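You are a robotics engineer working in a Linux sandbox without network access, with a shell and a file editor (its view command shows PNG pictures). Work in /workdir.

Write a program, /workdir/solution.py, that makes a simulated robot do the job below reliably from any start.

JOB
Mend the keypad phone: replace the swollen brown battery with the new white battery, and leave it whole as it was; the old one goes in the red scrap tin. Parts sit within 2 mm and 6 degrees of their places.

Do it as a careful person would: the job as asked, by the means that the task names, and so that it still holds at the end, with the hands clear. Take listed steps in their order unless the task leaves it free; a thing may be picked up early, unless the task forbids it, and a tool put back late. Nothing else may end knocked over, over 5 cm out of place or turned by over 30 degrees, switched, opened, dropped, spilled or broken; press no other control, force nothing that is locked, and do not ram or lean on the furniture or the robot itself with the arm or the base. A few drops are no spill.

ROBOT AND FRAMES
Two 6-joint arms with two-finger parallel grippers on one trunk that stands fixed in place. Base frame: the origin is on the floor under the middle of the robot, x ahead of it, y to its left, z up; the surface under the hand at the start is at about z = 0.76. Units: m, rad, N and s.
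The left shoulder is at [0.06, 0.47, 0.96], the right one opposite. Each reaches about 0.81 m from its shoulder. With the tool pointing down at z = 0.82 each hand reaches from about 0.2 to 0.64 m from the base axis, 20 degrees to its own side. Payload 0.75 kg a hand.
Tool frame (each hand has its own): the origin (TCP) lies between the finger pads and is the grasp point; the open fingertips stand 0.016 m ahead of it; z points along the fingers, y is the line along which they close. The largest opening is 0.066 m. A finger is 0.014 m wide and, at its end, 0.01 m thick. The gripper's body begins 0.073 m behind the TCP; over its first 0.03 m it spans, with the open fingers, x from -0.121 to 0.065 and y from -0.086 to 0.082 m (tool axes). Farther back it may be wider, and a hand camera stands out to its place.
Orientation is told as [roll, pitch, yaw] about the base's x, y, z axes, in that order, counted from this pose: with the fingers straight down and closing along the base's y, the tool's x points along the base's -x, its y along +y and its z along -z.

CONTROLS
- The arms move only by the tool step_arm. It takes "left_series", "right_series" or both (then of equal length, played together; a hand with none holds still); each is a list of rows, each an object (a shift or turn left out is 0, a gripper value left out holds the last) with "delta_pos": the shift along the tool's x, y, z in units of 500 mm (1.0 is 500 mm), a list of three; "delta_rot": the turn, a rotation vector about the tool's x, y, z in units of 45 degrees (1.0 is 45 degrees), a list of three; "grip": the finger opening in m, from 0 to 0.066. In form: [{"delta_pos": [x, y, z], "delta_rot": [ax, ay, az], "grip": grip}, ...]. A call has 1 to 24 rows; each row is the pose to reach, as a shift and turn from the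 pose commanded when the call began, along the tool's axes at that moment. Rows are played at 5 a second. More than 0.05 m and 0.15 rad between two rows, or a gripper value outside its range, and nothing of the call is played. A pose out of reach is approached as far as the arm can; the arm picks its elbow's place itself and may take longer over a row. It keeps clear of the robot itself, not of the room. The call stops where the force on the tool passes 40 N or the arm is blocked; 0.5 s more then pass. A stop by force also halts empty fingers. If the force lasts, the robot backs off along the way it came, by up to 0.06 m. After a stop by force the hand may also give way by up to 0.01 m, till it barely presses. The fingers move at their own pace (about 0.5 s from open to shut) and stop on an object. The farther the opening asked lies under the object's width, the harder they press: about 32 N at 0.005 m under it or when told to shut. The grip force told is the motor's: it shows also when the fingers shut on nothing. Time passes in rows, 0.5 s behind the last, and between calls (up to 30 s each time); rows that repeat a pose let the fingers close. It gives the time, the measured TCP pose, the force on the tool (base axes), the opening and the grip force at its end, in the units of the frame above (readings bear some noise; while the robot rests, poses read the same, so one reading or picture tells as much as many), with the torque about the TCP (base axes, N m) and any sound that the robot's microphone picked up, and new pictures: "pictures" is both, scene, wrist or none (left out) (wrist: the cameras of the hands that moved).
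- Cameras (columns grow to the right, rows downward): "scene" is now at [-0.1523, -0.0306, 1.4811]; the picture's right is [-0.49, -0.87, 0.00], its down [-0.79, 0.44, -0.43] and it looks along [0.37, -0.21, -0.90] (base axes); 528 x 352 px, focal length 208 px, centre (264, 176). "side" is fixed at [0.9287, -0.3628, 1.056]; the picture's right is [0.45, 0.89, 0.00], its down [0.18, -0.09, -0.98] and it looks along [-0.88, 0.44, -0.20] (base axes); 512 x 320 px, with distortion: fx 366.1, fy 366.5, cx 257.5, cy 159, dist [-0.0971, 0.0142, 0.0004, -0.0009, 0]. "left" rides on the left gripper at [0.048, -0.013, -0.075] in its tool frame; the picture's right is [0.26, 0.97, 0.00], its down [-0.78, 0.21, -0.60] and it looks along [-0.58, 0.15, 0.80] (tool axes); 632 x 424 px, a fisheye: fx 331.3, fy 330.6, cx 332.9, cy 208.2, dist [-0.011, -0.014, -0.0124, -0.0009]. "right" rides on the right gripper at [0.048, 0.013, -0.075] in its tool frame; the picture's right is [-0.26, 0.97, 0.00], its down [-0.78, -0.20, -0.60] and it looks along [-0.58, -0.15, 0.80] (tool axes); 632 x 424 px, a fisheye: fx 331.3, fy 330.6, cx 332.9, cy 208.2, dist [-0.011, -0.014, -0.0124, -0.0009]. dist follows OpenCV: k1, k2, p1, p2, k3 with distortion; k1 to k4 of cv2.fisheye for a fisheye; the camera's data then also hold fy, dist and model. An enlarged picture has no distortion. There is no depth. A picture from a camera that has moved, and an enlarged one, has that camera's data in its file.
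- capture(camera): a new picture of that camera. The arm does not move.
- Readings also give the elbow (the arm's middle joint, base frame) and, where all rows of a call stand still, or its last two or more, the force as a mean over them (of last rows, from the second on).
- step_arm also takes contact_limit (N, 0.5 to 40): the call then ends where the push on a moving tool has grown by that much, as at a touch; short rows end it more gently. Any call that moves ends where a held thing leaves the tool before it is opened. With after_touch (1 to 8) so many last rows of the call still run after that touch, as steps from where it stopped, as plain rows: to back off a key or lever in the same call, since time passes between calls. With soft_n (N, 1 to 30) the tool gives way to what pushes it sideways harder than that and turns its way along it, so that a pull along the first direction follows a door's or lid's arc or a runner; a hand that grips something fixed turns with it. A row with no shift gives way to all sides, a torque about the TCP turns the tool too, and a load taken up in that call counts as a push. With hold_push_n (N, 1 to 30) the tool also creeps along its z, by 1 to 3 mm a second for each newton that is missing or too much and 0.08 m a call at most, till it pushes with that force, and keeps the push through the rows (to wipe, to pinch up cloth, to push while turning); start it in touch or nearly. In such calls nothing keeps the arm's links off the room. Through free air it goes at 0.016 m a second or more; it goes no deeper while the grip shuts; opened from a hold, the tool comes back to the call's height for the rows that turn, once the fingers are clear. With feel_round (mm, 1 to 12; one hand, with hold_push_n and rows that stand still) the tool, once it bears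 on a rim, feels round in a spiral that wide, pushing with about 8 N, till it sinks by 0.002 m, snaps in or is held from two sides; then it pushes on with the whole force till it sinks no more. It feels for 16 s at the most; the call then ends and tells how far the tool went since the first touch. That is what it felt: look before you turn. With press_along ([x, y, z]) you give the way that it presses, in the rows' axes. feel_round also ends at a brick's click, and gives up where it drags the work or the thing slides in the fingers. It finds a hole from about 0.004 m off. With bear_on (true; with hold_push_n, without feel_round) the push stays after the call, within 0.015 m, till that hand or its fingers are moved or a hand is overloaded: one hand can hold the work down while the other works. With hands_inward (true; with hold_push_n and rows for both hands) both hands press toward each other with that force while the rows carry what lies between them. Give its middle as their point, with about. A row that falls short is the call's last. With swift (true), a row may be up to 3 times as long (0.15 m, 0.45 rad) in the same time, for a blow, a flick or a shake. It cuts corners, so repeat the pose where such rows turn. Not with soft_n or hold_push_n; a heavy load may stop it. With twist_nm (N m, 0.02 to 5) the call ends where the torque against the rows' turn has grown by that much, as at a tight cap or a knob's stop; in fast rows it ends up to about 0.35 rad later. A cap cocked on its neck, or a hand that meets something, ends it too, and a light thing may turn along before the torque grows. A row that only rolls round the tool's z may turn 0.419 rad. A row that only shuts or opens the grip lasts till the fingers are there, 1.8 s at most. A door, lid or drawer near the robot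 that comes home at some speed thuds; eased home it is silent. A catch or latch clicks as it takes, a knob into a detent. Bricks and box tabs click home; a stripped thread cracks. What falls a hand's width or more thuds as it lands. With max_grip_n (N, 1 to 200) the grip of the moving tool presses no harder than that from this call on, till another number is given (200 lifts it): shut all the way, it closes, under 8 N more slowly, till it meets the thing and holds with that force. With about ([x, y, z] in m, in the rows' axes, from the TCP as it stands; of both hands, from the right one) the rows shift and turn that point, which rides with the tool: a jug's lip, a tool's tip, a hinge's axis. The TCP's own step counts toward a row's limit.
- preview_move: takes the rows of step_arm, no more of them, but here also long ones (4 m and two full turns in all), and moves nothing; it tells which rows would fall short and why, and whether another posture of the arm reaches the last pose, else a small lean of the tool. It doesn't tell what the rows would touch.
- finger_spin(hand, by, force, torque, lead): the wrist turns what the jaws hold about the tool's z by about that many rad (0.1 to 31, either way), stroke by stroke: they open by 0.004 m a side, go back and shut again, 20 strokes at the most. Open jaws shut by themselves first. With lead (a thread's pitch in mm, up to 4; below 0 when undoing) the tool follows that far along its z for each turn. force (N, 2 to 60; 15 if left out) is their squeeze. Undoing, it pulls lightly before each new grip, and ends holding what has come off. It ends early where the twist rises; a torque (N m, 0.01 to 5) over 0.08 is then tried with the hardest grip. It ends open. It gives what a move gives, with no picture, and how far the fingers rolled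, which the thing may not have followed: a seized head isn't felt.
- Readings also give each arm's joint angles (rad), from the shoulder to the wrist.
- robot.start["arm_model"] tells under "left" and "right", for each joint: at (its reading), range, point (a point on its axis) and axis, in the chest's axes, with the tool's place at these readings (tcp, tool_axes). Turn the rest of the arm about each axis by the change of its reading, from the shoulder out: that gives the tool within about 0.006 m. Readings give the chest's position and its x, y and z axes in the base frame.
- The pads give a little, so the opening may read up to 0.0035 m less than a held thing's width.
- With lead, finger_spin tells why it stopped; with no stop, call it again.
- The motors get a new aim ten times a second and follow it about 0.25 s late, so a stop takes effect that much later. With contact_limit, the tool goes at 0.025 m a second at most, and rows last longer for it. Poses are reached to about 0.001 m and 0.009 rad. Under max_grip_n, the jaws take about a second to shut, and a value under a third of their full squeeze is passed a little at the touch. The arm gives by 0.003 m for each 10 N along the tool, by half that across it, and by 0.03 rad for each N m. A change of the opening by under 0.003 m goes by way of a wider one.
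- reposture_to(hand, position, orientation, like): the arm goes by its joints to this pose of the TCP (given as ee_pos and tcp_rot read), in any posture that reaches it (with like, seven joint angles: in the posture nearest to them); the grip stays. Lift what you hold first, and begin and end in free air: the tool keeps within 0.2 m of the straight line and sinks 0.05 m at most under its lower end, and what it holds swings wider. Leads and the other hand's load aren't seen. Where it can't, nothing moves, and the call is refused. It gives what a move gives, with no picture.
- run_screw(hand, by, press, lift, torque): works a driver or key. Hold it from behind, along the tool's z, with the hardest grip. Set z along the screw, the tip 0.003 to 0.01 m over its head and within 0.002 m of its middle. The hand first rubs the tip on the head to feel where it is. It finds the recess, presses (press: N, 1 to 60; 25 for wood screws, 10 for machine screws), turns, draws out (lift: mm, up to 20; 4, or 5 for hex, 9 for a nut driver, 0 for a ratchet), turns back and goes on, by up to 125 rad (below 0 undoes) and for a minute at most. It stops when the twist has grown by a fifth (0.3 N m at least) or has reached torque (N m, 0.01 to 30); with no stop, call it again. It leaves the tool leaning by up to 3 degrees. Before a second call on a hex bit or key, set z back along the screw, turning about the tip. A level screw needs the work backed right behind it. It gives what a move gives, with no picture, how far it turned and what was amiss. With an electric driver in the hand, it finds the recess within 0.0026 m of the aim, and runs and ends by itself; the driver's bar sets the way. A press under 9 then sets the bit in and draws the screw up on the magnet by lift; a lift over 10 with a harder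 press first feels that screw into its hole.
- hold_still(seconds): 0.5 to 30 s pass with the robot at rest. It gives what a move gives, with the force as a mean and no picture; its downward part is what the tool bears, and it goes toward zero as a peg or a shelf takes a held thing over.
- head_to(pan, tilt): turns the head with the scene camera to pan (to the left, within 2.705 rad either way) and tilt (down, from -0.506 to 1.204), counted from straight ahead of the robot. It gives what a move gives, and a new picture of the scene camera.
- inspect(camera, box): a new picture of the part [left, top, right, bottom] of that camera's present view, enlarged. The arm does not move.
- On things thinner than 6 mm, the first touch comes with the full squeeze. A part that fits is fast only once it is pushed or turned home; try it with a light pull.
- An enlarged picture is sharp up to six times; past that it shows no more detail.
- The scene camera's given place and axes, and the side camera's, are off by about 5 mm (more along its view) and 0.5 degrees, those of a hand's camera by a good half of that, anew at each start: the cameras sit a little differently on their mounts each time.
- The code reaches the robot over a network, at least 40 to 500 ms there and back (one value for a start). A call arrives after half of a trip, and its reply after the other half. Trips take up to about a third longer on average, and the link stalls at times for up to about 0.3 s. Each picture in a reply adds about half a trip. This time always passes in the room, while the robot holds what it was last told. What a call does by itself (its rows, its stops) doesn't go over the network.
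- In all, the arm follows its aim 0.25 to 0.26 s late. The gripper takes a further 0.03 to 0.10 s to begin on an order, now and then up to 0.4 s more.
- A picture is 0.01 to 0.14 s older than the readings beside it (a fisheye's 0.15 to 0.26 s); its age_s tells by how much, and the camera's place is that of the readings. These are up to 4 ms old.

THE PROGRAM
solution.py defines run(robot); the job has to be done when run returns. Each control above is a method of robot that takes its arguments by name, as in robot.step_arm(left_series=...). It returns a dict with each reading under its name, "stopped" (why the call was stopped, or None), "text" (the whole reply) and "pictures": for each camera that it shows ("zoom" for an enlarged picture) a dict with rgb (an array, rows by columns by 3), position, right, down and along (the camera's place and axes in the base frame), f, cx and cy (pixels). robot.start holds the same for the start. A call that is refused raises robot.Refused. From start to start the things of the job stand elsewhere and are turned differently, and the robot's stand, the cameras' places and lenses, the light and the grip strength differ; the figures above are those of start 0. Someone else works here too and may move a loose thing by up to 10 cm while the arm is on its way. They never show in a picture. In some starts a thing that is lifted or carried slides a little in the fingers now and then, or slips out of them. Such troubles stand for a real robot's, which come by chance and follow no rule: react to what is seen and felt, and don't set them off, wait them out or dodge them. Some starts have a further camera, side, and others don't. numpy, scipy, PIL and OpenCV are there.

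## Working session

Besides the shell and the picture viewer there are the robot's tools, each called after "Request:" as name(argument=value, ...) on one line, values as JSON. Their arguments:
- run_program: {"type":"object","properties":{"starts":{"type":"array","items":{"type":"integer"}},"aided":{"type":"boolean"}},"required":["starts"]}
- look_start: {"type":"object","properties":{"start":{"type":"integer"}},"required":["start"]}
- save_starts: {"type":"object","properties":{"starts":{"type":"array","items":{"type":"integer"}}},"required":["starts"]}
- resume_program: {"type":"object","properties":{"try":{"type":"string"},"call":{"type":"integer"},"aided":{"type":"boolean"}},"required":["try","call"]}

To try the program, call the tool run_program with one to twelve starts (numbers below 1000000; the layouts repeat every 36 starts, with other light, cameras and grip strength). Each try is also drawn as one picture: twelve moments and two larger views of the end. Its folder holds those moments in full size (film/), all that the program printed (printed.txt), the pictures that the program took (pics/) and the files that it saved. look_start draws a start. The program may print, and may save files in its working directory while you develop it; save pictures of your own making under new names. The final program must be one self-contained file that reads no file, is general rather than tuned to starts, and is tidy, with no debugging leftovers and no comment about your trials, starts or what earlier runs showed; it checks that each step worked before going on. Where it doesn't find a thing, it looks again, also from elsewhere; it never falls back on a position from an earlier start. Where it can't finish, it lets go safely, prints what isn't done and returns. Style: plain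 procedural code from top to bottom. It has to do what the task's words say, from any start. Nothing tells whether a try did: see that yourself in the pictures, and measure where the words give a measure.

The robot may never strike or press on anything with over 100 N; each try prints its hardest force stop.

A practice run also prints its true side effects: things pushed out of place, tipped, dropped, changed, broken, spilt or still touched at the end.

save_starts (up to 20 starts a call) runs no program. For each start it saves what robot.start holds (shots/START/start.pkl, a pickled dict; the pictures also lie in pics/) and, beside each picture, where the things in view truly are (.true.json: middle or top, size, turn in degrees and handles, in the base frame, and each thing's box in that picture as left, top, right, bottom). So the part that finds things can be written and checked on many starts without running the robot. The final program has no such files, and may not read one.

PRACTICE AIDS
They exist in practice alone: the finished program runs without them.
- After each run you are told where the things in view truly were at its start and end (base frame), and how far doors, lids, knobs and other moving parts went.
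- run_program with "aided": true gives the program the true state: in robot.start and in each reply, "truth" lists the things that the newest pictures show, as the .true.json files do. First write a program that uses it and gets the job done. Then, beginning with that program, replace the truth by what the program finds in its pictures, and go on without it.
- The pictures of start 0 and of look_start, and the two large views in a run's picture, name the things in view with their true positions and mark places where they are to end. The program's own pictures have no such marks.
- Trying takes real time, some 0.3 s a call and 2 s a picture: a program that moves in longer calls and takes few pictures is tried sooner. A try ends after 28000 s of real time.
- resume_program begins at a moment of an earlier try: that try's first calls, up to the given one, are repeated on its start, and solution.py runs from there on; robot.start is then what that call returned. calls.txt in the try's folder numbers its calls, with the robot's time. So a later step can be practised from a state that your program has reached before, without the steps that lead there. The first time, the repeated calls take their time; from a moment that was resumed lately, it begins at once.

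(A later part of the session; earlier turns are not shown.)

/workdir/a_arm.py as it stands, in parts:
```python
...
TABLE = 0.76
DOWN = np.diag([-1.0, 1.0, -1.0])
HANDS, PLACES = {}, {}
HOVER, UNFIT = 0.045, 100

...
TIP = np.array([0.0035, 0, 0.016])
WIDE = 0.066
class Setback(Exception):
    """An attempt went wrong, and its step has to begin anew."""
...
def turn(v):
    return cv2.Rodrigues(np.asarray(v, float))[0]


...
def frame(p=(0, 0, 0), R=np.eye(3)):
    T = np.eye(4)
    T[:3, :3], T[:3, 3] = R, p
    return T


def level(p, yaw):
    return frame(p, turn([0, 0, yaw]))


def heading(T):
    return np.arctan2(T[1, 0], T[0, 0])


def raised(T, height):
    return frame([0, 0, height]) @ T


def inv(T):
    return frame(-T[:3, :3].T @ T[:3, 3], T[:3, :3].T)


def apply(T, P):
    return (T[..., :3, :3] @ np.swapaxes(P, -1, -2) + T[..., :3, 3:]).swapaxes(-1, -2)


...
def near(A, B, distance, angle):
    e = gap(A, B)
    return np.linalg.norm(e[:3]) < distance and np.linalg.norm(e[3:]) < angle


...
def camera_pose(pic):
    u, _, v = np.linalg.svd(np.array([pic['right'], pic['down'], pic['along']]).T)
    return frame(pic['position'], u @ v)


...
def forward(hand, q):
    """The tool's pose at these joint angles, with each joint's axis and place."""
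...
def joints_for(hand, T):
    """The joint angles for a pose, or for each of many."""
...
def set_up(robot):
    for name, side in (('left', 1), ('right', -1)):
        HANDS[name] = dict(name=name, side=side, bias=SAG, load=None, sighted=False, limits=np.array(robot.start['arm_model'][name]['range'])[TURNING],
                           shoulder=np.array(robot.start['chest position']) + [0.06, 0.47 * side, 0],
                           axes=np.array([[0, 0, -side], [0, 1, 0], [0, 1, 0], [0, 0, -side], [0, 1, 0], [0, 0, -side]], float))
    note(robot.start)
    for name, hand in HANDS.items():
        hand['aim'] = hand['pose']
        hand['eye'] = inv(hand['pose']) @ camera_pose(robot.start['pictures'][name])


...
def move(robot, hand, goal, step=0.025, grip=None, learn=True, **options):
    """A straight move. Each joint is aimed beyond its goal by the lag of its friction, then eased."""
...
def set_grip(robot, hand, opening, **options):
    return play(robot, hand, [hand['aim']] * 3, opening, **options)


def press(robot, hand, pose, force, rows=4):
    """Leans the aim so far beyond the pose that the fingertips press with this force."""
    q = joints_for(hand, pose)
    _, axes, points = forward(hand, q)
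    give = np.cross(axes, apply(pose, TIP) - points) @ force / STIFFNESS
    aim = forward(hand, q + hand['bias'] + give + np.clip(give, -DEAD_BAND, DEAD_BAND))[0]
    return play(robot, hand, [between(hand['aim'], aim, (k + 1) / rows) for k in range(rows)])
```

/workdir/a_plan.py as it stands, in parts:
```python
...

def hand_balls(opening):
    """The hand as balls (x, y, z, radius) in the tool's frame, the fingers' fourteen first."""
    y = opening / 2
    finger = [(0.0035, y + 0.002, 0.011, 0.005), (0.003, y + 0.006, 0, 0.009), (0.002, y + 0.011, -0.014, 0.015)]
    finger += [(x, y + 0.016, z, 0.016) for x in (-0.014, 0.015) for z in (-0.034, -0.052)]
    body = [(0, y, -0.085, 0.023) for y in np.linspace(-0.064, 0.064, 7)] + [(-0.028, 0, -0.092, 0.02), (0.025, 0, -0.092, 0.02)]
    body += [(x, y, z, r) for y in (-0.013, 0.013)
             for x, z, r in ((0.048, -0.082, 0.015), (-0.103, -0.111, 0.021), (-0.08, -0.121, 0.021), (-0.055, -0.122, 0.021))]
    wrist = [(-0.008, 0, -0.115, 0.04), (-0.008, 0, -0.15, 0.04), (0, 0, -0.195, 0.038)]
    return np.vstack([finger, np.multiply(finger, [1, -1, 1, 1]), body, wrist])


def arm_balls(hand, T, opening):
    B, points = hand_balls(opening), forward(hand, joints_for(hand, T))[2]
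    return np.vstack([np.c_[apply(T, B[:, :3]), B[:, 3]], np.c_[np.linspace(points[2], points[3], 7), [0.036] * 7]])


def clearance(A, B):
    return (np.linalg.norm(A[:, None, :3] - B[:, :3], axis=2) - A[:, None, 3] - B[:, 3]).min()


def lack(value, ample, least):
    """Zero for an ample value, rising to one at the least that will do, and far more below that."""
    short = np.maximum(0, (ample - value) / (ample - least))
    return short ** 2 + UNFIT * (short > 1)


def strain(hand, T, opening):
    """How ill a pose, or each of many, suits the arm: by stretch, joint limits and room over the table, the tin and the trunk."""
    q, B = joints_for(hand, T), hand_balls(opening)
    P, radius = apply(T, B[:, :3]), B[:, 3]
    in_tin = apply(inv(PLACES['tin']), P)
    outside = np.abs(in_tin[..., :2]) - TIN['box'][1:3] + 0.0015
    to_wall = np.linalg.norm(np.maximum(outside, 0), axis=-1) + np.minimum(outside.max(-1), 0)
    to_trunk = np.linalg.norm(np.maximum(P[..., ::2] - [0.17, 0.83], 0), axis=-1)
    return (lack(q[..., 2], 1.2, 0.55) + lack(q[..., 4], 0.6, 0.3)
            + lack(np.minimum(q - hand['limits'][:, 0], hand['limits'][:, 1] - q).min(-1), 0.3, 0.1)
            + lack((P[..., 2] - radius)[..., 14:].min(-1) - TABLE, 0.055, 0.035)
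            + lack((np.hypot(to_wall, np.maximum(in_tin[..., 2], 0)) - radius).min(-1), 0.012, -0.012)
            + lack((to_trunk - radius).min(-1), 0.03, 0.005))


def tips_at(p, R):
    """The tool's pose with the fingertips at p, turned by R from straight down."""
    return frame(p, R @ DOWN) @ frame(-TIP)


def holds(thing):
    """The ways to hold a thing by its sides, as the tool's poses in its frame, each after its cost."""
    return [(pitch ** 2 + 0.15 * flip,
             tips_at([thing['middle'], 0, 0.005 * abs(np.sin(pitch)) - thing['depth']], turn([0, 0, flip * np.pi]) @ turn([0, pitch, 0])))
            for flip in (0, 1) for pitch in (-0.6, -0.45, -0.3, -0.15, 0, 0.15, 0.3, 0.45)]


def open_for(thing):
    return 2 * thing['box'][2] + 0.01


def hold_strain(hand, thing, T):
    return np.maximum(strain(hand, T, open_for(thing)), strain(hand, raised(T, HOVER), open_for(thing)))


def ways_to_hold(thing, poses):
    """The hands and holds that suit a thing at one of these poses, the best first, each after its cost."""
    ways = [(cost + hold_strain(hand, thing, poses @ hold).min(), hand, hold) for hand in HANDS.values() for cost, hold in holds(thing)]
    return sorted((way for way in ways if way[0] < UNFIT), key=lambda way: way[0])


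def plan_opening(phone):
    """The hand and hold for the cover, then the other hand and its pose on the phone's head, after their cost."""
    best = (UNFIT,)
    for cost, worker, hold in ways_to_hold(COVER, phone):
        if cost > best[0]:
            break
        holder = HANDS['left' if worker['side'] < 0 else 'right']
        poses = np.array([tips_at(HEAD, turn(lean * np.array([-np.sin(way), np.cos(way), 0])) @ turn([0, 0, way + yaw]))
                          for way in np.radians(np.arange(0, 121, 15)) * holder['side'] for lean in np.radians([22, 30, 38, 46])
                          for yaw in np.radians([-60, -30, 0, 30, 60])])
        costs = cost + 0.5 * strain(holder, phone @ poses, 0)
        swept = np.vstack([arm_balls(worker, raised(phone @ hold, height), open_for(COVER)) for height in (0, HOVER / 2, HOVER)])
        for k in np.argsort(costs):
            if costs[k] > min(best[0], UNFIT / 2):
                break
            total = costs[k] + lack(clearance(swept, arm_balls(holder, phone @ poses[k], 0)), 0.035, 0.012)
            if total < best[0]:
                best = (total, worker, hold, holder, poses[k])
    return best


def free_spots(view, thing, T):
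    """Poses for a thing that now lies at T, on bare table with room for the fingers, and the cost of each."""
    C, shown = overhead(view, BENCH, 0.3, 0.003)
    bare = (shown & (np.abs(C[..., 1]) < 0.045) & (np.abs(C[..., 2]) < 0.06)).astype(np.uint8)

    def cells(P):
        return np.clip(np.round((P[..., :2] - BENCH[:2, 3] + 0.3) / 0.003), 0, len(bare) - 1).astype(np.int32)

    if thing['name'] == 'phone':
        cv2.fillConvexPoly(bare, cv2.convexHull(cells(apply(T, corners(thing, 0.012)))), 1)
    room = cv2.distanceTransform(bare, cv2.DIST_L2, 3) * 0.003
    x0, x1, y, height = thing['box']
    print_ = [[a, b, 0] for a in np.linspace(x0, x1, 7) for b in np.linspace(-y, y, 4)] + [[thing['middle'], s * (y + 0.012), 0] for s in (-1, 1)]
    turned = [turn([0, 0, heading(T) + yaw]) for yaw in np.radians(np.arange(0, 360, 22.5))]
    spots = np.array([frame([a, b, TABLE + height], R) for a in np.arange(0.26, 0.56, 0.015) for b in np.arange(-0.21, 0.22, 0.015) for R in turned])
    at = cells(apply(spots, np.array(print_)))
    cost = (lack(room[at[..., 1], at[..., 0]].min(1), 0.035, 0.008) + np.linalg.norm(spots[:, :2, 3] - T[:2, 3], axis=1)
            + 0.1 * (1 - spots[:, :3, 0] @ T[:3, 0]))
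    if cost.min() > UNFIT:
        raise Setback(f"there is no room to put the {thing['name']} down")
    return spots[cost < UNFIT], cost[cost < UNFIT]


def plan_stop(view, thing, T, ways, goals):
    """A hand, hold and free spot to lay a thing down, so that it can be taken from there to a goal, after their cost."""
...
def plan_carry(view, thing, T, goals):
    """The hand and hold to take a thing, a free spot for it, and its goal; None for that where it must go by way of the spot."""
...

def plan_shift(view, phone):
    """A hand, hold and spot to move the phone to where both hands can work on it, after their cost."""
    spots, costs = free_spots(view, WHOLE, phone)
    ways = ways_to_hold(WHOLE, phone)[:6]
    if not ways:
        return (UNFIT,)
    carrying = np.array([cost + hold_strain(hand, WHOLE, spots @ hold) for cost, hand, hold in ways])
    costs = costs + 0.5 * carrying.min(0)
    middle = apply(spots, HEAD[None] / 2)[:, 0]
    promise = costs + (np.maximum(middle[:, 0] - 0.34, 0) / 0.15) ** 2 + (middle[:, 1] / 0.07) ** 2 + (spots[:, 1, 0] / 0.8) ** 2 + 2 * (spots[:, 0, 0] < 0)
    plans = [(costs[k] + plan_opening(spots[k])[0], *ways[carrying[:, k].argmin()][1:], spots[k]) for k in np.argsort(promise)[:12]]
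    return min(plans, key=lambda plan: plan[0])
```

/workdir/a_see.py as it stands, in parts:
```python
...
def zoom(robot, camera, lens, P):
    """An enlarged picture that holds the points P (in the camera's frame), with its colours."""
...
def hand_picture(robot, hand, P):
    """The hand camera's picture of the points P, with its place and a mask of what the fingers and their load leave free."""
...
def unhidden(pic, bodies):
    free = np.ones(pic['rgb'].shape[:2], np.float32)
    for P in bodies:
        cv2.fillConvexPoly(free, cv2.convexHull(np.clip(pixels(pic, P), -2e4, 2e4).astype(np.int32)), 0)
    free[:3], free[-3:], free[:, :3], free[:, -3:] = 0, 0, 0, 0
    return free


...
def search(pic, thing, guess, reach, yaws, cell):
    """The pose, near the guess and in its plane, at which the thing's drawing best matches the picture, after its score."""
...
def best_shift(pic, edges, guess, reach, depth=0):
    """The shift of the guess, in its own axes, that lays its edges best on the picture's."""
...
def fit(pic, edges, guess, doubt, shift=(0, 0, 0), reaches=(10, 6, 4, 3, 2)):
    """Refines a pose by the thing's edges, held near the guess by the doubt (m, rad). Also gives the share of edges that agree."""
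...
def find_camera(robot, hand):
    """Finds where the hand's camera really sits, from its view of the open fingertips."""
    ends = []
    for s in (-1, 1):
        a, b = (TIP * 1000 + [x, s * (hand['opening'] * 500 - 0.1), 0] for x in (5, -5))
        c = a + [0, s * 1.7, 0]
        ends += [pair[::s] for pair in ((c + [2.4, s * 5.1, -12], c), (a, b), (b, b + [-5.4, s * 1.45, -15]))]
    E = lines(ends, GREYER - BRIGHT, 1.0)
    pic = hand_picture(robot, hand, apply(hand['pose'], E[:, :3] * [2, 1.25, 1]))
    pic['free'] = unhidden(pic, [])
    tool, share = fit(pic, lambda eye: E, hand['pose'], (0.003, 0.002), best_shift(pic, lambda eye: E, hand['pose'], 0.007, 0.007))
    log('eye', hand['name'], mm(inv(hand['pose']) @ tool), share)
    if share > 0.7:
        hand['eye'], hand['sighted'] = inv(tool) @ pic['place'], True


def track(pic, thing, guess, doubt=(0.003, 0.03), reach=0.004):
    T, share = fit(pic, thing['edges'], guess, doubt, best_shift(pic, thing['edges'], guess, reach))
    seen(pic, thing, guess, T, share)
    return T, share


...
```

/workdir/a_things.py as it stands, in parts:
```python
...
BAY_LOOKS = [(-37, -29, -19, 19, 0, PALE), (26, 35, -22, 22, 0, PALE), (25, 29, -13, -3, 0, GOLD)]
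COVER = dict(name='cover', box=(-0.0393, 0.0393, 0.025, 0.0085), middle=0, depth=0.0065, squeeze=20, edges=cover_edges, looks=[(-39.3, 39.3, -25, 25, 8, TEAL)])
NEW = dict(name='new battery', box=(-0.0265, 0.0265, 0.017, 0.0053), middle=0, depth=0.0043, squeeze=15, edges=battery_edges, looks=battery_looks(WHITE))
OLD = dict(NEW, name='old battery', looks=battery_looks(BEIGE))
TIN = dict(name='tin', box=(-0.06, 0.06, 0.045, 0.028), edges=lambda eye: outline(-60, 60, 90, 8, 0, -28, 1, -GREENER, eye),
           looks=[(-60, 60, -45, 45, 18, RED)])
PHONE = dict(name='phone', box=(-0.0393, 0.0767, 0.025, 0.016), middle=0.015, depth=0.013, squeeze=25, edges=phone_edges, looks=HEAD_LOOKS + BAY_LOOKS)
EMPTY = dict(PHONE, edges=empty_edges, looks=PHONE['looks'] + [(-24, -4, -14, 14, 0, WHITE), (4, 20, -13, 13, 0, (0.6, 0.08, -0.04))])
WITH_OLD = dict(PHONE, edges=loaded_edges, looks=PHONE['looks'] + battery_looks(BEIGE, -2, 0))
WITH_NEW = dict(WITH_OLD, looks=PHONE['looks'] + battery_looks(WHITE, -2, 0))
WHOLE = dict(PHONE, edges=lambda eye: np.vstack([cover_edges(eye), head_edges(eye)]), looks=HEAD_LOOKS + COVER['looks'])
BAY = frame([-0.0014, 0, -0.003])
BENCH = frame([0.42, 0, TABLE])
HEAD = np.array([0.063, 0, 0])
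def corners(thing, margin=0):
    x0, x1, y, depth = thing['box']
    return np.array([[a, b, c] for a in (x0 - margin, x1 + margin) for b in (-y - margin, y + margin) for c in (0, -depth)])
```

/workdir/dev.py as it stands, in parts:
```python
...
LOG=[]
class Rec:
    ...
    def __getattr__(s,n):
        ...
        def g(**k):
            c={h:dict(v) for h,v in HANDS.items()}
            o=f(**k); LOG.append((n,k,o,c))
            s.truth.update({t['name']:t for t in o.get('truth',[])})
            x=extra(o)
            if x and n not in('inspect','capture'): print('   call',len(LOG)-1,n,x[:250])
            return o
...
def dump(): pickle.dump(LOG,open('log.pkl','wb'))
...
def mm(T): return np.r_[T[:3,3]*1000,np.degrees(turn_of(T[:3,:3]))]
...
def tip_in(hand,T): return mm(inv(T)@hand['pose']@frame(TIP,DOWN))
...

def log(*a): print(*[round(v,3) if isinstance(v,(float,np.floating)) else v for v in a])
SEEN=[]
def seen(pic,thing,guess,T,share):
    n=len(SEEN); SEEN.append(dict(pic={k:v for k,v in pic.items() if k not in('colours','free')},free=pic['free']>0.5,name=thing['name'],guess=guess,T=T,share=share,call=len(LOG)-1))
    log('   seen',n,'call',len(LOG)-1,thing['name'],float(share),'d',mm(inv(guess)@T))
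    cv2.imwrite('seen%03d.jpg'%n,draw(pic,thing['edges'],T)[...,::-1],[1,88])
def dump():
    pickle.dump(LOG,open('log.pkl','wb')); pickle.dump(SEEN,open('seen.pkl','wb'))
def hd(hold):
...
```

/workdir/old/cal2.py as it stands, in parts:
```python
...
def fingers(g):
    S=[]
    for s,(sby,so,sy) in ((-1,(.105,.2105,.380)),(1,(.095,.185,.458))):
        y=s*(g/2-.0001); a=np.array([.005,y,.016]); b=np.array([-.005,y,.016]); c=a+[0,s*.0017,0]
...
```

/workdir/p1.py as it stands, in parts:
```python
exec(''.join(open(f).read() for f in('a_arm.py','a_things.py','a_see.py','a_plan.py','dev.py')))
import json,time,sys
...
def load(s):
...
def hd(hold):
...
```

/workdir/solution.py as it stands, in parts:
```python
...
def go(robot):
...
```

```bash
cd /workdir; export OMP_NUM_THREADS=1; python3 - <<'E'
s=open('a_plan.py').read()
a=s.index('def plan_opening'); b=s.index('def free_spots')
s=s[:a]+'''def plan_opening(phones, costs):
    """The best of these poses of the phone, the hand and hold for its cover, and the hand and pose for its head, after their cost."""
    leans = np.array([tips_at(HEAD, turn(lean * np.array([-np.sin(way), np.cos(way), 0])) @ turn([0, 0, way + yaw]))
                      for way in np.radians(np.arange(-90, 91, 15)) for lean in np.radians([12, 24, 36]) for yaw in np.radians([-45, 0, 45])])
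    pinning = {name: 0.5 * np.array([strain(hand, phones @ lean, 0) for lean in leans]) for name, hand in HANDS.items()}
    plans = [(UNFIT,)]
    for cost, hold in holds(COVER):
        swept = np.vstack([hand_balls(raised(hold, height), open_for(COVER)) for height in (0, HOVER / 2, HOVER)])
        crowding = lack(np.array([clearance(swept, hand_balls(lean, 0)) for lean in leans]), 0.035, 0.015)
        for worker, holder in (list(HANDS.values()), list(HANDS.values())[::-1]):
            total = costs + cost + hold_strain(worker, COVER, phones @ hold) + pinning[holder['name']] + crowding[:, None]
            lean, k = np.unravel_index(total.argmin(), total.shape)
            if clearance(arm_balls(worker, raised(phones[k] @ hold, 0.02), WIDE), arm_balls(holder, phones[k] @ leans[lean], 0)) > 0.012:
                plans.append((total.min(), phones[k], worker, hold, holder, leans[lean]))
    return min(plans, key=lambda plan: plan[0])


'''+s[b:]
a=s.index('def plan_shift')
s=s[:a]+'''def plan_shift(view, phone):
    """A hand, hold and spot to move the phone to where both hands can work on it, after their cost."""
    spots, costs = free_spots(view, WHOLE, phone)
    plans = [(UNFIT,)]
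    for cost, hand, hold in ways_to_hold(WHOLE, phone)[:1]:
        costs = costs + 0.5 * (cost + hold_strain(hand, WHOLE, spots @ hold))
        easy = np.argsort(costs + 4 * np.abs(spots[:, 1, 3]))[:400]
        total, *plan = plan_opening(spots[easy], costs[easy])
        plans += [(total, hand, hold, spot) for spot in plan[:1]]
    return min(plans, key=lambda plan: plan[0])
'''
s=s.replace('''def hand_balls(opening):
    """The hand as balls (x, y, z, radius) in the tool's frame, the fingers' fourteen first."""''','''def hand_balls(T, opening):
    """The hand at a pose, or at each of many, as balls (x, y, z, radius), the fingers' fourteen first."""''')
s=s.replace('''    return np.vstack([finger, np.multiply(finger, [1, -1, 1, 1]), body, wrist])
''','''    B = np.vstack([finger, np.multiply(finger, [1, -1, 1, 1]), body, wrist])
    return np.insert(apply(T, B[:, :3]), 3, B[:, 3], axis=-1)
''')
s=s.replace('''    B, points = hand_balls(opening), forward(hand, joints_for(hand, T))[2]
    return np.vstack([np.c_[apply(T, B[:, :3]), B[:, 3]], np.c_[np.linspace(points[2], points[3], 7), [0.036] * 7]])
''','''    elbow, wrist = forward(hand, joints_for(hand, T))[2][2:4]
    return np.vstack([hand_balls(T, opening), np.linspace([*elbow, 0.036], [*wrist, 0.036], 7)])
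''')
s=s.replace('''    q, B = joints_for(hand, T), hand_balls(opening)
    P, radius = apply(T, B[:, :3]), B[:, 3]
''','''    q, B = joints_for(hand, T), hand_balls(T, opening)
    P, radius = B[..., :3], B[..., 3]
''')
open('a_plan.py','w').write(s)
E
cat > p2.py <<'E'
from p1 import *
for s in range(36):
    rb,P,N=load(s); t0=time.time(); b=plan_opening(P[None],0)
    if b[0]>=UNFIT: o='NONE'
    else:
        c,_,w,hold,h,T=b; z=-T[:3,2]
        A=np.vstack([arm_balls(w,raised(P@hold,e),0.06) for e in(0,.025,HOVER)])
        o='%.2f %-5s %s q2 %.2f | az %4.0f lean %2.0f q2 %.2f clr %2.0f'%(c,w['name'],hd(hold),joints_for(w,P@hold)[2],np.degrees(np.arctan2(z[1],z[0])),np.degrees(np.arccos(z[2])),joints_for(h,P@T)[2],1000*clearance(A,arm_balls(h,P@T,0)))
    print(s,o,'%.1f'%(time.time()-t0))
E
python3 p2.py
```

```text
0 0.45 left  F+0.45 q2 1.15 | az  -45 lean 36 q2 1.24 clr 40 0.4
1 NONE 0.4
2 1.06 right n-0.60 q2 1.61 | az   60 lean 36 q2 0.80 clr 31 0.4
3 0.56 left  n-0.60 q2 1.05 | az  -45 lean 36 q2 1.15 clr 42 0.5
4 1.37 left  n-0.60 q2 1.01 | az  -60 lean 36 q2 0.78 clr 31 0.4
5 0.98 left  n-0.60 q2 0.92 | az  -60 lean 36 q2 1.11 clr 31 0.4
6 1.80 right n-0.60 q2 1.85 | az   75 lean 36 q2 0.90 clr 17 0.5
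7 0.35 right n-0.45 q2 1.40 | az   15 lean 36 q2 1.14 clr 32 0.5
8 0.36 left  n-0.45 q2 1.55 | az  -15 lean 36 q2 1.06 clr 32 0.5
9 0.46 left  n-0.60 q2 1.14 | az  -45 lean 24 q2 1.15 clr 29 0.5
10 0.44 right n-0.45 q2 1.65 | az   30 lean 36 q2 1.04 clr 29 0.5
11 0.82 left  n-0.60 q2 1.23 | az  -60 lean 36 q2 0.89 clr 31 0.5
12 NONE 0.5
13 NONE 0.5
14 0.67 left  n-0.60 q2 1.02 | az  -45 lean 36 q2 1.07 clr 42 0.5
15 0.44 right n-0.60 q2 1.36 | az   30 lean 24 q2 1.03 clr 31 0.5
16 0.62 right F+0.45 q2 1.47 | az   60 lean 36 q2 1.12 clr 29 0.5
17 NONE 0.5
18 0.50 left  n-0.60 q2 1.31 | az  -60 lean 36 q2 1.20 clr 31 0.5
19 0.53 right n-0.60 q2 1.36 | az   60 lean 36 q2 1.07 clr 31 0.5
20 0.42 left  n-0.60 q2 1.43 | az  -30 lean 24 q2 1.07 clr 31 0.5
21 0.79 right n-0.60 q2 1.08 | az   60 lean 36 q2 0.93 clr 31 0.5
22 0.45 left  n-0.60 q2 1.26 | az  -45 lean 24 q2 1.16 clr 29 0.5
23 NONE 0.5
24 1.18 right n-0.60 q2 0.88 | az   60 lean 36 q2 1.06 clr 31 0.5
25 0.55 left  n-0.45 q2 1.40 | az  -45 lean 36 q2 1.21 clr 26 0.5
26 NONE 0.5
27 2.33 left  n-0.60 q2 0.85 | az  -75 lean 36 q2 1.01 clr 17 0.5
28 0.74 right n-0.60 q2 1.61 | az   60 lean 36 q2 0.97 clr 31 0.5
29 1.19 right F+0.45 q2 1.66 | az   60 lean 36 q2 0.92 clr 29 0.5
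30 0.53 right n-0.45 q2 1.68 | az   45 lean 36 q2 1.17 clr 26 0.4
31 1.99 right n-0.60 q2 1.71 | az   75 lean 36 q2 0.75 clr 17 0.5
32 0.33 left  F+0.30 q2 1.52 | az  -15 lean 36 q2 1.45 clr 35 0.5
33 0.48 left  n-0.45 q2 1.02 | az  -30 lean 36 q2 1.27 clr 29 0.5
34 0.39 right n-0.45 q2 1.65 | az   30 lean 36 q2 1.13 clr 29 0.5
35 1.88 right n-0.60 q2 1.03 | az   75 lean 36 q2 0.84 clr 17 0.4
```

```bash
cd /workdir; export OMP_NUM_THREADS=1; python3 - <<'E'
s=open('a_see.py').read()
a=s.index('def track'); s=s[:a].rstrip()+'\n'
s=s.replace("""    log('eye', hand['name'], mm(inv(hand['pose']) @ tool), share)""","""    log('eye', hand['name'], mm(inv(hand['pose']) @ tool), share)  #D""")
open('a_see.py','w').write(s)
s=open('a_arm.py').read()
s=s.replace("load=None, sighted=False,","load=None, held=np.eye(4), sighted=False,")
open('a_arm.py','w').write(s)
s=open('a_things.py').read()
s=s.replace("COVER = dict(name='cover', ","COVER = dict(name='cover', two_way=True, ").replace("TIN = dict(name='tin', ","TIN = dict(name='tin', two_way=True, ")
s=s.replace("OLD = dict(NEW, name='old battery', ","OLD = dict(NEW, name='old battery', ")
open('a_things.py','w').write(s)
E
cat > a_find.py <<'E'


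# ---------------------------------------------------------------- finding things

def track(pic, thing, guess, reach=0.004):
    T, share = fit(pic, thing['edges'], guess, (0.003, 0.03), best_shift(pic, thing['edges'], guess, reach))
    seen(pic, thing, guess, T, share)  #D
    return T, share


def peer(robot, hand, P):
    """The hand's picture of the points P. It also tells how the load sits in the fingers, and leaves the load out."""
    if not hand['load']:
        return hand_picture(robot, hand, P)
    thing, T = hand['load'], hand['pose'] @ hand['held']
    pic = hand_picture(robot, hand, np.vstack([P, apply(T, corners(thing, 0.006))]))
    found, share = track(pic, thing, T)
    if share < 0.6:
        found, share = max((found, share), identify(pic, thing, T, 0.012, (0,)), key=lambda b: b[1])
    if share < 0.45:
        raise Setback(f"the {thing['name']} does not sit in the fingers as it should")
    hand['held'] = inv(hand['pose']) @ found
    return dict(pic, free=pic['free'] * unhidden(pic, [apply(inv(pic['place']) @ found, corners(thing, 0.0006))]))


def identify(pic, thing, guess, reach, halves):
    """The pose of a thing that is only roughly known and may lie aslant, and the share of its edges that agree."""
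    best = (guess, 0)
    for half in halves:
        score, T = search(pic, thing, guess, reach, half + np.radians(np.arange(-15, 16, 3)), 0.001)
        for tilt in ((0, 0), (0.2, 0), (-0.2, 0), (0, 0.2), (0, -0.2)):
            if best[1] < 0.85 and score > 0.25:
                start = T @ frame(R=turn([*tilt, 0]))
                best = max(best, fit(pic, thing['edges'], start, (0.01, 0.1), reaches=(30, 20, 12, 8, 5, 3, 2)), key=lambda b: b[1])
    seen(pic, thing, guess, *best)  #D
    return best


def look(robot, hand, thing, guess, rough=False):
    """The thing's pose as the hand's camera sees it."""
    pic = peer(robot, hand, apply(guess, corners(thing, 0.025 if rough else 0.008)))
    T, share = (guess, 0) if rough else track(pic, thing, guess)
    if share < 0.55:
        T, share = identify(pic, thing, guess, 0.025, (0, np.pi) if rough and thing['edges'] is battery_edges else (0,))
    if share < 0.5:
        raise Setback(f"the {thing['name']} is not where it was")
    PLACES[thing['name']] = T
    return T


def park(robot, hand):
    home = frame([0.30, 0.36 * hand['side'], 0.98], DOWN)
    if not near(hand['pose'], home, 0.04, 0.15):
        back = (TABLE + 0.08 - hand['pose'][2, 3]) / -hand['pose'][2, 2]
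        if back > 0.005:
            move(robot, hand, hand['pose'] @ frame([0, 0, -back]), 0.015, learn=False)
        move(robot, hand, home, 0.04, WIDE, learn=False)
    if not hand['sighted']:
        find_camera(robot, hand)


def survey(robot):
    """The scene camera's picture of the bench with both hands out of the way. It also finds the tin."""
    for hand in HANDS.values():
        park(robot, hand)
    lens = robot.head_to(pan=0, tilt=0.95)['pictures']['scene']
    view = zoom(robot, 'scene', lens, apply(inv(camera_pose(lens)), np.array([[x, y, TABLE] for x in (0.19, 0.65) for y in (-0.32, 0.32)])))
    view = dict(view, place=camera_pose(view), free=unhidden(view, []))
    VIEWS.append((len(LOG) - 1, dict(PLACES)))  #D
    find(view, TIN, 0.45)
    return view


def spy(view, thing, around, reach):
    """The score and pose of the thing's best match in the scene, near a pose."""
    start = level([*around[:2, 3], TABLE + thing['box'][3]], heading(around))
    T = search(view, thing, start, reach, np.radians(np.arange(0, 360, 15)), 0.003)[1]
    yaws = np.radians(np.arange(-9, 10, 3))
    score, T = search(view, thing, T, 0.008, np.r_[yaws, yaws + np.pi], 0.001)
    if thing.get('two_way') and T[:3, 0] @ start[:3, 0] < 0:
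        T = T @ level([0, 0, 0], np.pi)
    log('   spy', thing['name'], thing['looks'][-2:][0][-1], reach, float(score), mm(T)[[0, 1, 5]])  #D
    return score, T


def find(view, thing, least):
    """The thing's pose in the scene: near where it was last seen, or else anywhere on the bench."""
    last = PLACES.get(thing['name'])
    for around, reach in ([(last, 0.02), (last, 0.13)] if last is not None else []) + [(BENCH, 0.28)]:
        score, T = spy(view, thing, around, reach)
        if score > least:
            PLACES[thing['name']] = T
            return T
    raise Setback(f"the {thing['name']} is not to be seen")
E
cat > a_do.py <<'E'


# ---------------------------------------------------------------- handling things

def tool_for(hand, T, place, height):
    """The tool's pose that puts the load, or the empty tool, at this height over a place given in the frame T."""
    return T @ raised(place, height) @ inv(hand['held'])


def come_over(robot, hand, thing, T, place, grip=None):
    move(robot, hand, raised(tool_for(hand, T, place, 0), HOVER), 0.02 if hand['load'] else 0.035, grip, learn=False)
    return look(robot, hand, thing, T, rough=True)


def close_in(robot, hand, thing, T, place, stages):
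    """Lowers the hand by sight toward a place on the thing, through heights that are each to be met within some slack."""
    for height, slack in stages:
        for _ in range(5):
            move(robot, hand, tool_for(hand, T, place, height), 0.008)
            T = look(robot, hand, thing, T)
            tips, goal = hand['pose'] @ frame(TIP), tool_for(hand, T, place, height) @ frame(TIP)
            log('   close', hand['name'], height, mm(inv(T @ frame(apply(inv(T), goal[None, :3, 3])[0])) @ tips @ inv(goal) @ T @ frame(apply(inv(T), goal[None, :3, 3])[0])))  #D
            if near(tips, goal, slack, 25 * slack):
                break
        if not near(tips, goal, slack + 0.002, 0.1):
            raise Setback(f"the {hand['name']} hand does not get to its place at the {thing['name']}")
    return T


def has_hold(hand, thing):
    return abs(hand['opening'] + 0.001 - 2 * thing['box'][2]) < 0.0035


def take(robot, hand, thing, hold, spot):
    """Shuts the fingers on the thing. The spot is where it can be laid down."""
    set_grip(robot, hand, 2 * thing['box'][2] - 0.012, max_grip_n=thing['squeeze'])
    if not has_hold(hand, thing):
        raise Setback(f"the fingers missed the {thing['name']}")
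    hand.update(load=thing, held=inv(hold), spot=spot)


def lift(robot, hand):
    start = hand['pose']
    move(robot, hand, raised(start, 0.012), 0.003)
    move(robot, hand, raised(start, HOVER), 0.012)
    peer(robot, hand, np.zeros((0, 3)))


def pick_up(robot, hand, thing, T, hold, spot):
    found = come_over(robot, hand, thing, T, hold, open_for(thing))
    if found[:3, 0] @ T[:3, 0] < 0:
        hold = level([0, 0, 0], np.pi) @ hold
    close_in(robot, hand, thing, found, hold, GRASPING)
    take(robot, hand, thing, hold, spot)
    lift(robot, hand)


def release(robot, hand):
    thing = hand['load']
    PLACES[thing['name']] = hand['pose'] @ hand['held']
    hand.update(load=None, held=np.eye(4))
    set_grip(robot, hand, open_for(thing))


def lower(robot, hand, goal):
    """Lowers the load toward its goal till something bears it, and lets go."""
    lags = []
    for height in np.arange(0.0125, -0.02, -0.0025):
        move(robot, hand, raised(goal @ inv(hand['held']), height), 0.008, learn=False)
        lags.append((hand['pose'] @ hand['held'])[2, 3] - goal[2, 3] - height)
        if lags[-1] > min(lags) + 0.0025:
            break
    log('   lags', np.array(lags) * 1000)  #D
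    release(robot, hand)


def lay_down(robot, hand):
    move(robot, hand, raised(hand['spot'] @ inv(hand['held']), HOVER), 0.02, learn=False)
    lower(robot, hand, hand['spot'])


def seat(robot, hand, phone, T, place, clear):
    """Sets the load into its place on the phone, from a height at which it is just clear of it, and lets go."""
    T = close_in(robot, hand, phone, T, place, [(clear + 0.012, 0.002)])
    for _ in range(3):
        T = close_in(robot, hand, phone, T, place, [(clear + 0.003, 0.001), (clear, 0.0006)])
        move(robot, hand, tool_for(hand, T, place, -0.0015), 0.002, learn=False)
        T = look(robot, hand, phone, T)
        log('   seated', mm(inv(T @ place) @ hand['pose'] @ hand['held']))  #D
        if near(hand['pose'] @ hand['held'], T @ place, 0.002, 0.05):
            release(robot, hand)
            return T
        move(robot, hand, raised(hand['pose'], clear), 0.003)
    raise Setback(f"the {hand['load']['name']} does not go into its place")


def let_go(robot):
    """After a setback: lays down what a hand still holds, and opens the fingers."""
    for hand in sorted(HANDS.values(), key=lambda hand: hand['load'] is not None):
        if hand['load'] and has_hold(hand, hand['load']):
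            move(robot, hand, raised(hand['pose'], max(0.002, TABLE + 0.065 - hand['pose'][2, 3])), 0.008)
            lay_down(robot, hand)
        elif hand['load']:
            release(robot, hand)
        park(robot, hand)


# ---------------------------------------------------------------- the job

def open_phone(robot):
    view = survey(robot)
    if 'cover' in PLACES and spy(view, WITH_OLD, PLACES['phone'], 0.02)[0] > 0.6:
        return True
    T = find(view, WHOLE, 0.6)
    cost, *plan = plan_opening(T[None], 0)
    log('   plan opening', cost)  #D
    if cost > 0.9:
        shifted, *shift = plan_shift(view, T)
        log('   plan shift', shifted, *[mm(s)[[0, 1, 5]] for s in shift[2:]])  #D
        if shifted + 0.2 < cost:
            hand, hold, spot = shift
            PLACES.setdefault('home', T)
            pick_up(robot, hand, WHOLE, T, hold, spot)
            lay_down(robot, hand)
            return False
    if not plan:
        raise Setback('the phone is out of reach')
    _, worker, hold, holder, lean = plan
    spot = plan_stop(view, COVER, T, [(0, worker, hold)], T[None])[3]
    log('   worker', worker['name'], hd(hold), 'holder', mm(lean @ frame(R=DOWN))[3:], 'spot', mm(spot)[[0, 1, 5]])  #D
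    pinned = come_over(robot, holder, WHOLE, T, lean, 0)
    pinned = close_in(robot, holder, WHOLE, pinned, lean, [(0.012, 0.003)])
    move(robot, worker, raised(T @ hold, HOVER) @ frame([0, 0, -0.06]), 0.035, open_for(COVER), learn=False)
    T = come_over(robot, worker, WHOLE, T, hold)
    T = close_in(robot, worker, WHOLE, T, hold, GRASPING)
    take(robot, worker, COVER, hold, spot)
    PLACES['cover'] = T
    pinned = look(robot, holder, WHOLE, pinned)
    move(robot, holder, raised(pinned @ lean, 0.004), 0.004, learn=False)
    press(robot, holder, raised(pinned @ lean, 0.002), [0, 0, -5])
    reply = move(robot, worker, raised(worker['pose'], 0.02), 0.002)
    log('   pop', reply['heard'])  #D
    move(robot, worker, raised(worker['pose'], HOVER - 0.02), 0.012)
    park(robot, holder)
    peer(robot, worker, np.zeros((0, 3)))
    lay_down(robot, worker)
    return False


def scrap_old_battery(robot):
    view = survey(robot)
    tin = PLACES['tin']
    score, phone = spy(view, WITH_OLD, PLACES['phone'], 0.02)
    in_bay = score > spy(view, EMPTY, PLACES['phone'], 0.02)[0]
    T = phone @ BAY if in_bay else find(view, OLD, 0.4)
    if (np.abs((inv(tin) @ T)[:2, 3]) < [0.045, 0.03]).all():
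        return True
    goals = np.array([tin @ level([x, 0, -0.0185], yaw) for x in (-0.012, 0, 0.012) for yaw in np.radians(np.arange(0, 360, 22.5))])
    hand, hold, spot, goal = plan_carry(view, OLD, T, goals)
    if in_bay:
        phone = come_over(robot, hand, WITH_OLD, phone, BAY @ hold, open_for(OLD))
        close_in(robot, hand, WITH_OLD, phone, BAY @ hold, GRASPING)
        take(robot, hand, OLD, hold, spot)
        lift(robot, hand)
    else:
        pick_up(robot, hand, OLD, T, hold, spot)
    if goal is None or strain(hand, goal @ inv(hand['held']), open_for(OLD)) > UNFIT:
        lay_down(robot, hand)
        return False
    place = inv(tin) @ goal
    tin = come_over(robot, hand, TIN, tin, place)
    tin = close_in(robot, hand, TIN, tin, place, [(0.032, 0.004)])
    lower(robot, hand, tin @ place)
    return False


def fit_new_battery(robot):
    view = survey(robot)
    score, phone = spy(view, EMPTY, PLACES['phone'], 0.02)
    if spy(view, WITH_NEW, PLACES['phone'], 0.02)[0] > score:
        return True
    T = find(view, NEW, 0.6)
    hand, hold, spot, goal = plan_carry(view, NEW, T, (phone @ BAY)[None])
    pick_up(robot, hand, NEW, T, hold, spot)
    if goal is None or strain(hand, goal @ inv(hand['held']), open_for(NEW)) > UNFIT:
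        lay_down(robot, hand)
        return False
    phone = come_over(robot, hand, EMPTY, phone, BAY)
    phone = seat(robot, hand, EMPTY, phone, BAY, 0.007)
    move(robot, hand, raised(hand['pose'], 0.015), 0.005)
    pic = peer(robot, hand, apply(phone, corners(PHONE, 0.008)))  #D
    phone = track(pic, PHONE, phone)[0]  #D
    log('   battery', mm(inv(phone) @ track(pic, NEW, phone @ BAY)[0]))  #D
    return False


def close_phone(robot):
    view = survey(robot)
    score, phone = spy(view, WITH_NEW, PLACES['phone'], 0.02)
    T = find(view, COVER, 0.6)
    hand, hold, spot, goal = plan_carry(view, COVER, T, phone[None])
    pick_up(robot, hand, COVER, T, hold, spot)
    if goal is None:
        lay_down(robot, hand)
        return False
    phone = come_over(robot, hand, WITH_NEW, phone, np.eye(4))
    phone = seat(robot, hand, WITH_NEW, phone, frame([-0.0003, 0, 0]), 0.009)
    move(robot, hand, raised(hand['pose'], 0.02), 0.005)
    phone = look(robot, hand, WHOLE, phone)
    tips = frame([0, 0, 0], hold[:3, :3]) @ frame(-TIP)
    move(robot, hand, raised(phone @ tips, 0.015), 0.008, 0)
    phone = close_in(robot, hand, WHOLE, phone, tips, [(0.005, 0.001)])
    for force in (5, 10, 15, 20):
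        reply = press(robot, hand, phone @ tips, [0, 0, -force])
        log('   press', force, reply['heard'], tip_in(hand, phone), reply[hand['name'] + '_contact_force'])  #D
    move(robot, hand, raised(phone @ tips, 0.02), 0.005, learn=False)
    pic = peer(robot, hand, apply(phone, corners(PHONE, 0.008)))  #D
    phone = track(pic, dict(PHONE, edges=head_edges), phone)[0]  #D
    log('   cover', mm(inv(phone) @ track(pic, COVER, phone)[0]))  #D
    park(robot, hand)
    return True


def run(robot):
    robot = Rec(robot)  #D
    set_up(robot)
    for step in (open_phone, scrap_old_battery, fit_new_battery, close_phone):
        for _ in range(5):
            log(step.__name__, 'call', len(LOG) - 1)  #D
            try:
                if step(robot):
                    break
            except Setback as setback:
                print(setback)
                let_go(robot)
            finally:  #D
                dump()  #D
        else:
            print('Not done')
            return
E
sed -i 's/^HOVER, UNFIT = 0.045, 100/HOVER, UNFIT = 0.045, 100\nGRASPING = [(0.02, 0.004), (0.009, 0.002), (0, 0.001)]/' a_arm.py
python3 - <<'E'
s=open('/workdir/dev.py').read()
s=s.replace("def log(*a): print(*[round(v,3) if isinstance(v,(float,np.floating)) else v for v in a])",
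"""OUT=open('out.txt','a') if 'NOOUT' not in globals() else None
VIEWS=[]
def log(*a): print(*[round(float(v),3) if isinstance(v,(float,np.floating)) else v for v in a],file=OUT,flush=True)""")
s=s.replace("print('   call',len(LOG)-1,n,x[:250])","log('   call',len(LOG)-1,n,x[:250])")
s=s.replace("pickle.dump(SEEN,open('seen.pkl','wb'))","pickle.dump(SEEN,open('seen.pkl','wb')); pickle.dump(VIEWS,open('views.pkl','wb'))")
open('/workdir/dev.py','w').write(s)
E
sed -i "s/^exec(''.join(open(f).read() for f in('a_arm.py','a_things.py','a_see.py','a_plan.py','dev.py')))/NOOUT=1\nexec(''.join(open(f).read() for f in('a_arm.py','a_things.py','a_see.py','a_find.py','a_plan.py','dev.py')))/" p1.py
cat > mk.sh <<'E'
#!/bin/sh
cd /workdir; cat a_arm.py a_things.py a_see.py a_find.py a_plan.py a_do.py dev.py > solution.py; python3 -m py_compile solution.py
E
chmod +x mk.sh; ./mk.sh; df -h /workdir | tail -1; du -sh runs
```

```text
/dev/vda        252G  2.2G   80G   3% /
537M	runs
```

Request:
run_program(starts=[18], aided=true)

```text
start 18: the program crashed; ended at 52 s after 26 calls; force stops 0; side effects: kp phone is still touched; kp cover is still touched; picture: runs/023_start18/film.png
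truly, at the start (base frame, m): black keypad phone middle [0.339, -0.015, 0.768], turned -86.0 degrees; new white battery middle [0.425, 0.17, 0.765], turned -162.0 degrees; teal battery cover middle [0.32, -0.016, 0.772], turned -86.0 degrees; tin top [0.372, -0.133, 0.764], turned -94.0 degrees; red scrap tin middle [0.372, -0.133, 0.774], turned -94.0 degrees; battery rest middle [0.429, 0.103, 0.766], turned -113.0 degrees; power bank button middle [0.614, -0.095, 0.779], slid to -0.0 (shut 0.0, open 0.002); charging board middle [0.55, 0.04, 0.763], turned -86.0 degrees; cordless soldering iron middle [0.693, -0.165, 0.786], turned 0.0 degrees; soldering iron rest middle [0.674, -0.165, 0.774], turned 0.0 degrees; red opened phone middle [0.535, 0.37, 0.764], turned -90.0 degrees; wireless power bank middle [0.695, -0.07, 0.769], turned -90.0 degrees; hot plate dial middle [0.685, 0.222, 0.788], turned to -50.0 degrees (shut -50.0, open 50.0)
truly, at the end (base frame, m): black keypad phone middle [0.339, -0.016, 0.768], turned -86.0 degrees; new white battery middle [0.425, 0.17, 0.765], turned -162.0 degrees; teal battery cover middle [0.321, -0.017, 0.772], turned -86.0 degrees; tin top [0.372, -0.133, 0.764], turned -94.0 degrees; battery rest middle [0.429, 0.103, 0.766], turned -113.0 degrees; red scrap tin middle [0.372, -0.133, 0.774], turned -94.0 degrees; charging board middle [0.55, 0.04, 0.763], turned -86.0 degrees; wireless power bank middle [0.695, -0.07, 0.769], turned -90.0 degrees; cordless soldering iron middle [0.693, -0.165, 0.786], turned 0.0 degrees; soldering iron rest middle [0.674, -0.165, 0.774], turned 0.0 degrees; battery charger middle [0.725, 0.05, 0.774], turned -90.0 degrees; charger lid middle [0.737, 0.051, 0.793], turned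 to -0.0 degrees (shut 0.0, open 105.0); hot plate dial middle [0.685, 0.222, 0.788], turned to -50.0 degrees (shut -50.0, open 50.0); red opened phone middle [0.535, 0.37, 0.764], turned -90.0 degrees
truly, parts that move: power bank button slides from 0 (shut) to 2 (open) mm: -0 at the start, -0 to -0 on the way, -0 at the end; hot plate dial turns from -50 (shut) to 50 (open) degrees: -50 at the start, -50 to -50 on the way, -50 at the end; hot plate power button slides from 0 (shut) to 2 (open) mm: -0 at the start, -0 to -0 on the way, -0 at the end; charger power button slides from 0 (shut) to 2 (open) mm: -0 at the start, -0 to -0 on the way, -0 at the end; charger lid turns from 0 (shut) to 105 (open) degrees: -0 at the start, -0 to -0 on the way, -0 at the end; soldering iron power button slides from 0 (shut) to 2 (open) mm: -0 at the start, -0 to -0 on the way, -0 at the end
Traceback (most recent call last):
  File "solution.py", line 956, in run
    if step(robot):
       ~~~~^^^^^^^
  File "solution.py", line 865, in open_phone
    press(robot, holder, raised(pinned @ lean, 0.002), [0, 0, -5])
    ~~~~~^^^^^^^^^^^^^^^^^^^^^^^^^^^^^^^^^^^^^^^^^^^^^^^^^^^^^^^^^
  File "solution.py", line 177, in press
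    give = np.cross(axes, apply(pose, TIP) - points) @ force / STIFFNESS
                          ~~~~~^^^^^^^^^^^
  File "solution.py", line 60, in apply
    return (T[..., :3, :3] @ np.swapaxes(P, -1, -2) + T[..., :3, 3:]).swapaxes(-1, -2)
                             ~~~~~~~~~~~^^^^^^^^^^^
numpy.exceptions.AxisError: axis2: axis -2 is out of bounds for array of dimension 1

During handling of the above exception, another exception occurred:

Traceback (most recent call last):
  File "solution.py", line 962, in run
    dump()  #D
    ~~~~^^
  File "solution.py", line 1012, in dump
    pickle.dump(LOG,open('log.pkl','wb')); pickle.dump(SEEN,open('seen.pkl','wb')); pickle.dump(VIEWS,open('views.pkl','wb'))
    ~~~~~~~~~~~^^^^^^^^^^^^^^^^^^^^^^^^^^
_pickle.PicklingError: Can't pickle <function cover_edges at 0x7f6ff498f7e0>: import of module '<run_path>' failed
```

```bash
cd /workdir; ls runs/023_start18 runs/023_start18/pics | head -60; cat runs/023_start18/out.txt; cat runs/023_start18/pics/*4_zoom.json | head -30
```

```text
runs/023_start18:
calls.txt
film
film.png
log.pkl
out.txt
pics
printed.txt
seen000.jpg
seen001.jpg
seen002.jpg
seen003.jpg
seen004.jpg
seen005.jpg
seen006.jpg
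seen007.jpg
seen008.jpg
solution.py

runs/023_start18/pics:
000_left.json
000_left.png
000_right.json
000_right.png
000_scene.json
000_scene.png
000_side.json
000_side.png
002_zoom.json
002_zoom.png
005_zoom.json
005_zoom.png
006_scene.json
006_scene.png
007_zoom.json
007_zoom.png
010_zoom.json
010_zoom.png
012_zoom.json
012_zoom.png
016_zoom.json
016_zoom.png
019_zoom.json
019_zoom.png
021_zoom.json
021_zoom.png
024_zoom.json
024_zoom.png
026_zoom.json
026_zoom.png
029_zoom.json
029_zoom.png
031_zoom.json
031_zoom.png
open_phone call 0
eye left [ 0.58 -1.83 -5.14  0.12 -0.02 -0.19] 1.0
eye right [ 0.2  -0.76 -2.07  0.   -0.02 -0.02] 0.976
   spy tin (0.07, -0.42, 0) 0.28 0.694 [ 378.83 -126.84   -3.  ]
   spy phone (0.25, 0.1, -0.07) 0.28 0.904 [317.92  -9.09   3.  ]
   plan opening 0.497
   worker right n-0.60 holder [-28.64  21.98  14.5 ] spot [305. 135.  48.]
   seen 0 call 8 phone 0.99 d [ 3.54 -8.96  8.96 -0.93  2.92  3.79]
   seen 1 call 10 phone 0.868 d [ 1.27 -0.49  0.63 -0.28 -0.02 -0.  ]
   close left 0.012 [-0.91  1.15  0.2   0.36  0.08  0.08]
   seen 2 call 13 phone 0.987 d [-1.01  0.09  1.65  2.88  0.04 -2.13]
   seen 3 call 15 phone 0.978 d [ 0.11 -1.2  -0.58 -0.   -0.05 -0.08]
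   close right 0.02 [ 1.92  0.16  3.75 -0.38 -0.27  0.09]
   seen 4 call 17 phone 0.996 d [ 0.13  0.31  0.55  0.11 -0.02  0.09]
   close right 0.02 [ 1.18 -0.09  1.74 -0.2  -0.1  -0.14]
   seen 5 call 19 phone 0.935 d [ 0.27 -1.24 -0.58  0.12 -0.17  0.15]
   close right 0.009 [ 1.05  0.17  1.43 -0.3  -0.06 -0.07]
   seen 6 call 21 phone 0.965 d [ 0.34 -1.17 -0.54 -0.17  0.11 -0.12]
   close right 0 [ 0.37 -0.26  1.09 -0.08 -0.21  0.1 ]
   seen 7 call 23 phone 0.987 d [-0.25  0.67  0.26  0.08 -0.01  0.05]
   close right 0 [-0.11 -0.06  0.7   0.03  0.07 -0.02]
   seen 8 call 25 phone 0.775 d [-0.6  -0.31 -1.08 -0.2  -0.36  0.15]
{"position": [0.2298, -0.0018, 0.8341], "right": [0.1972, 0.9614, 0.1918], "down": [0.3028, -0.2459, 0.9207], "along": [0.9324, -0.1235, -0.3396], "f": 526.5, "cx": 420.6, "cy": 530.8, "age_s": 0.195}
```

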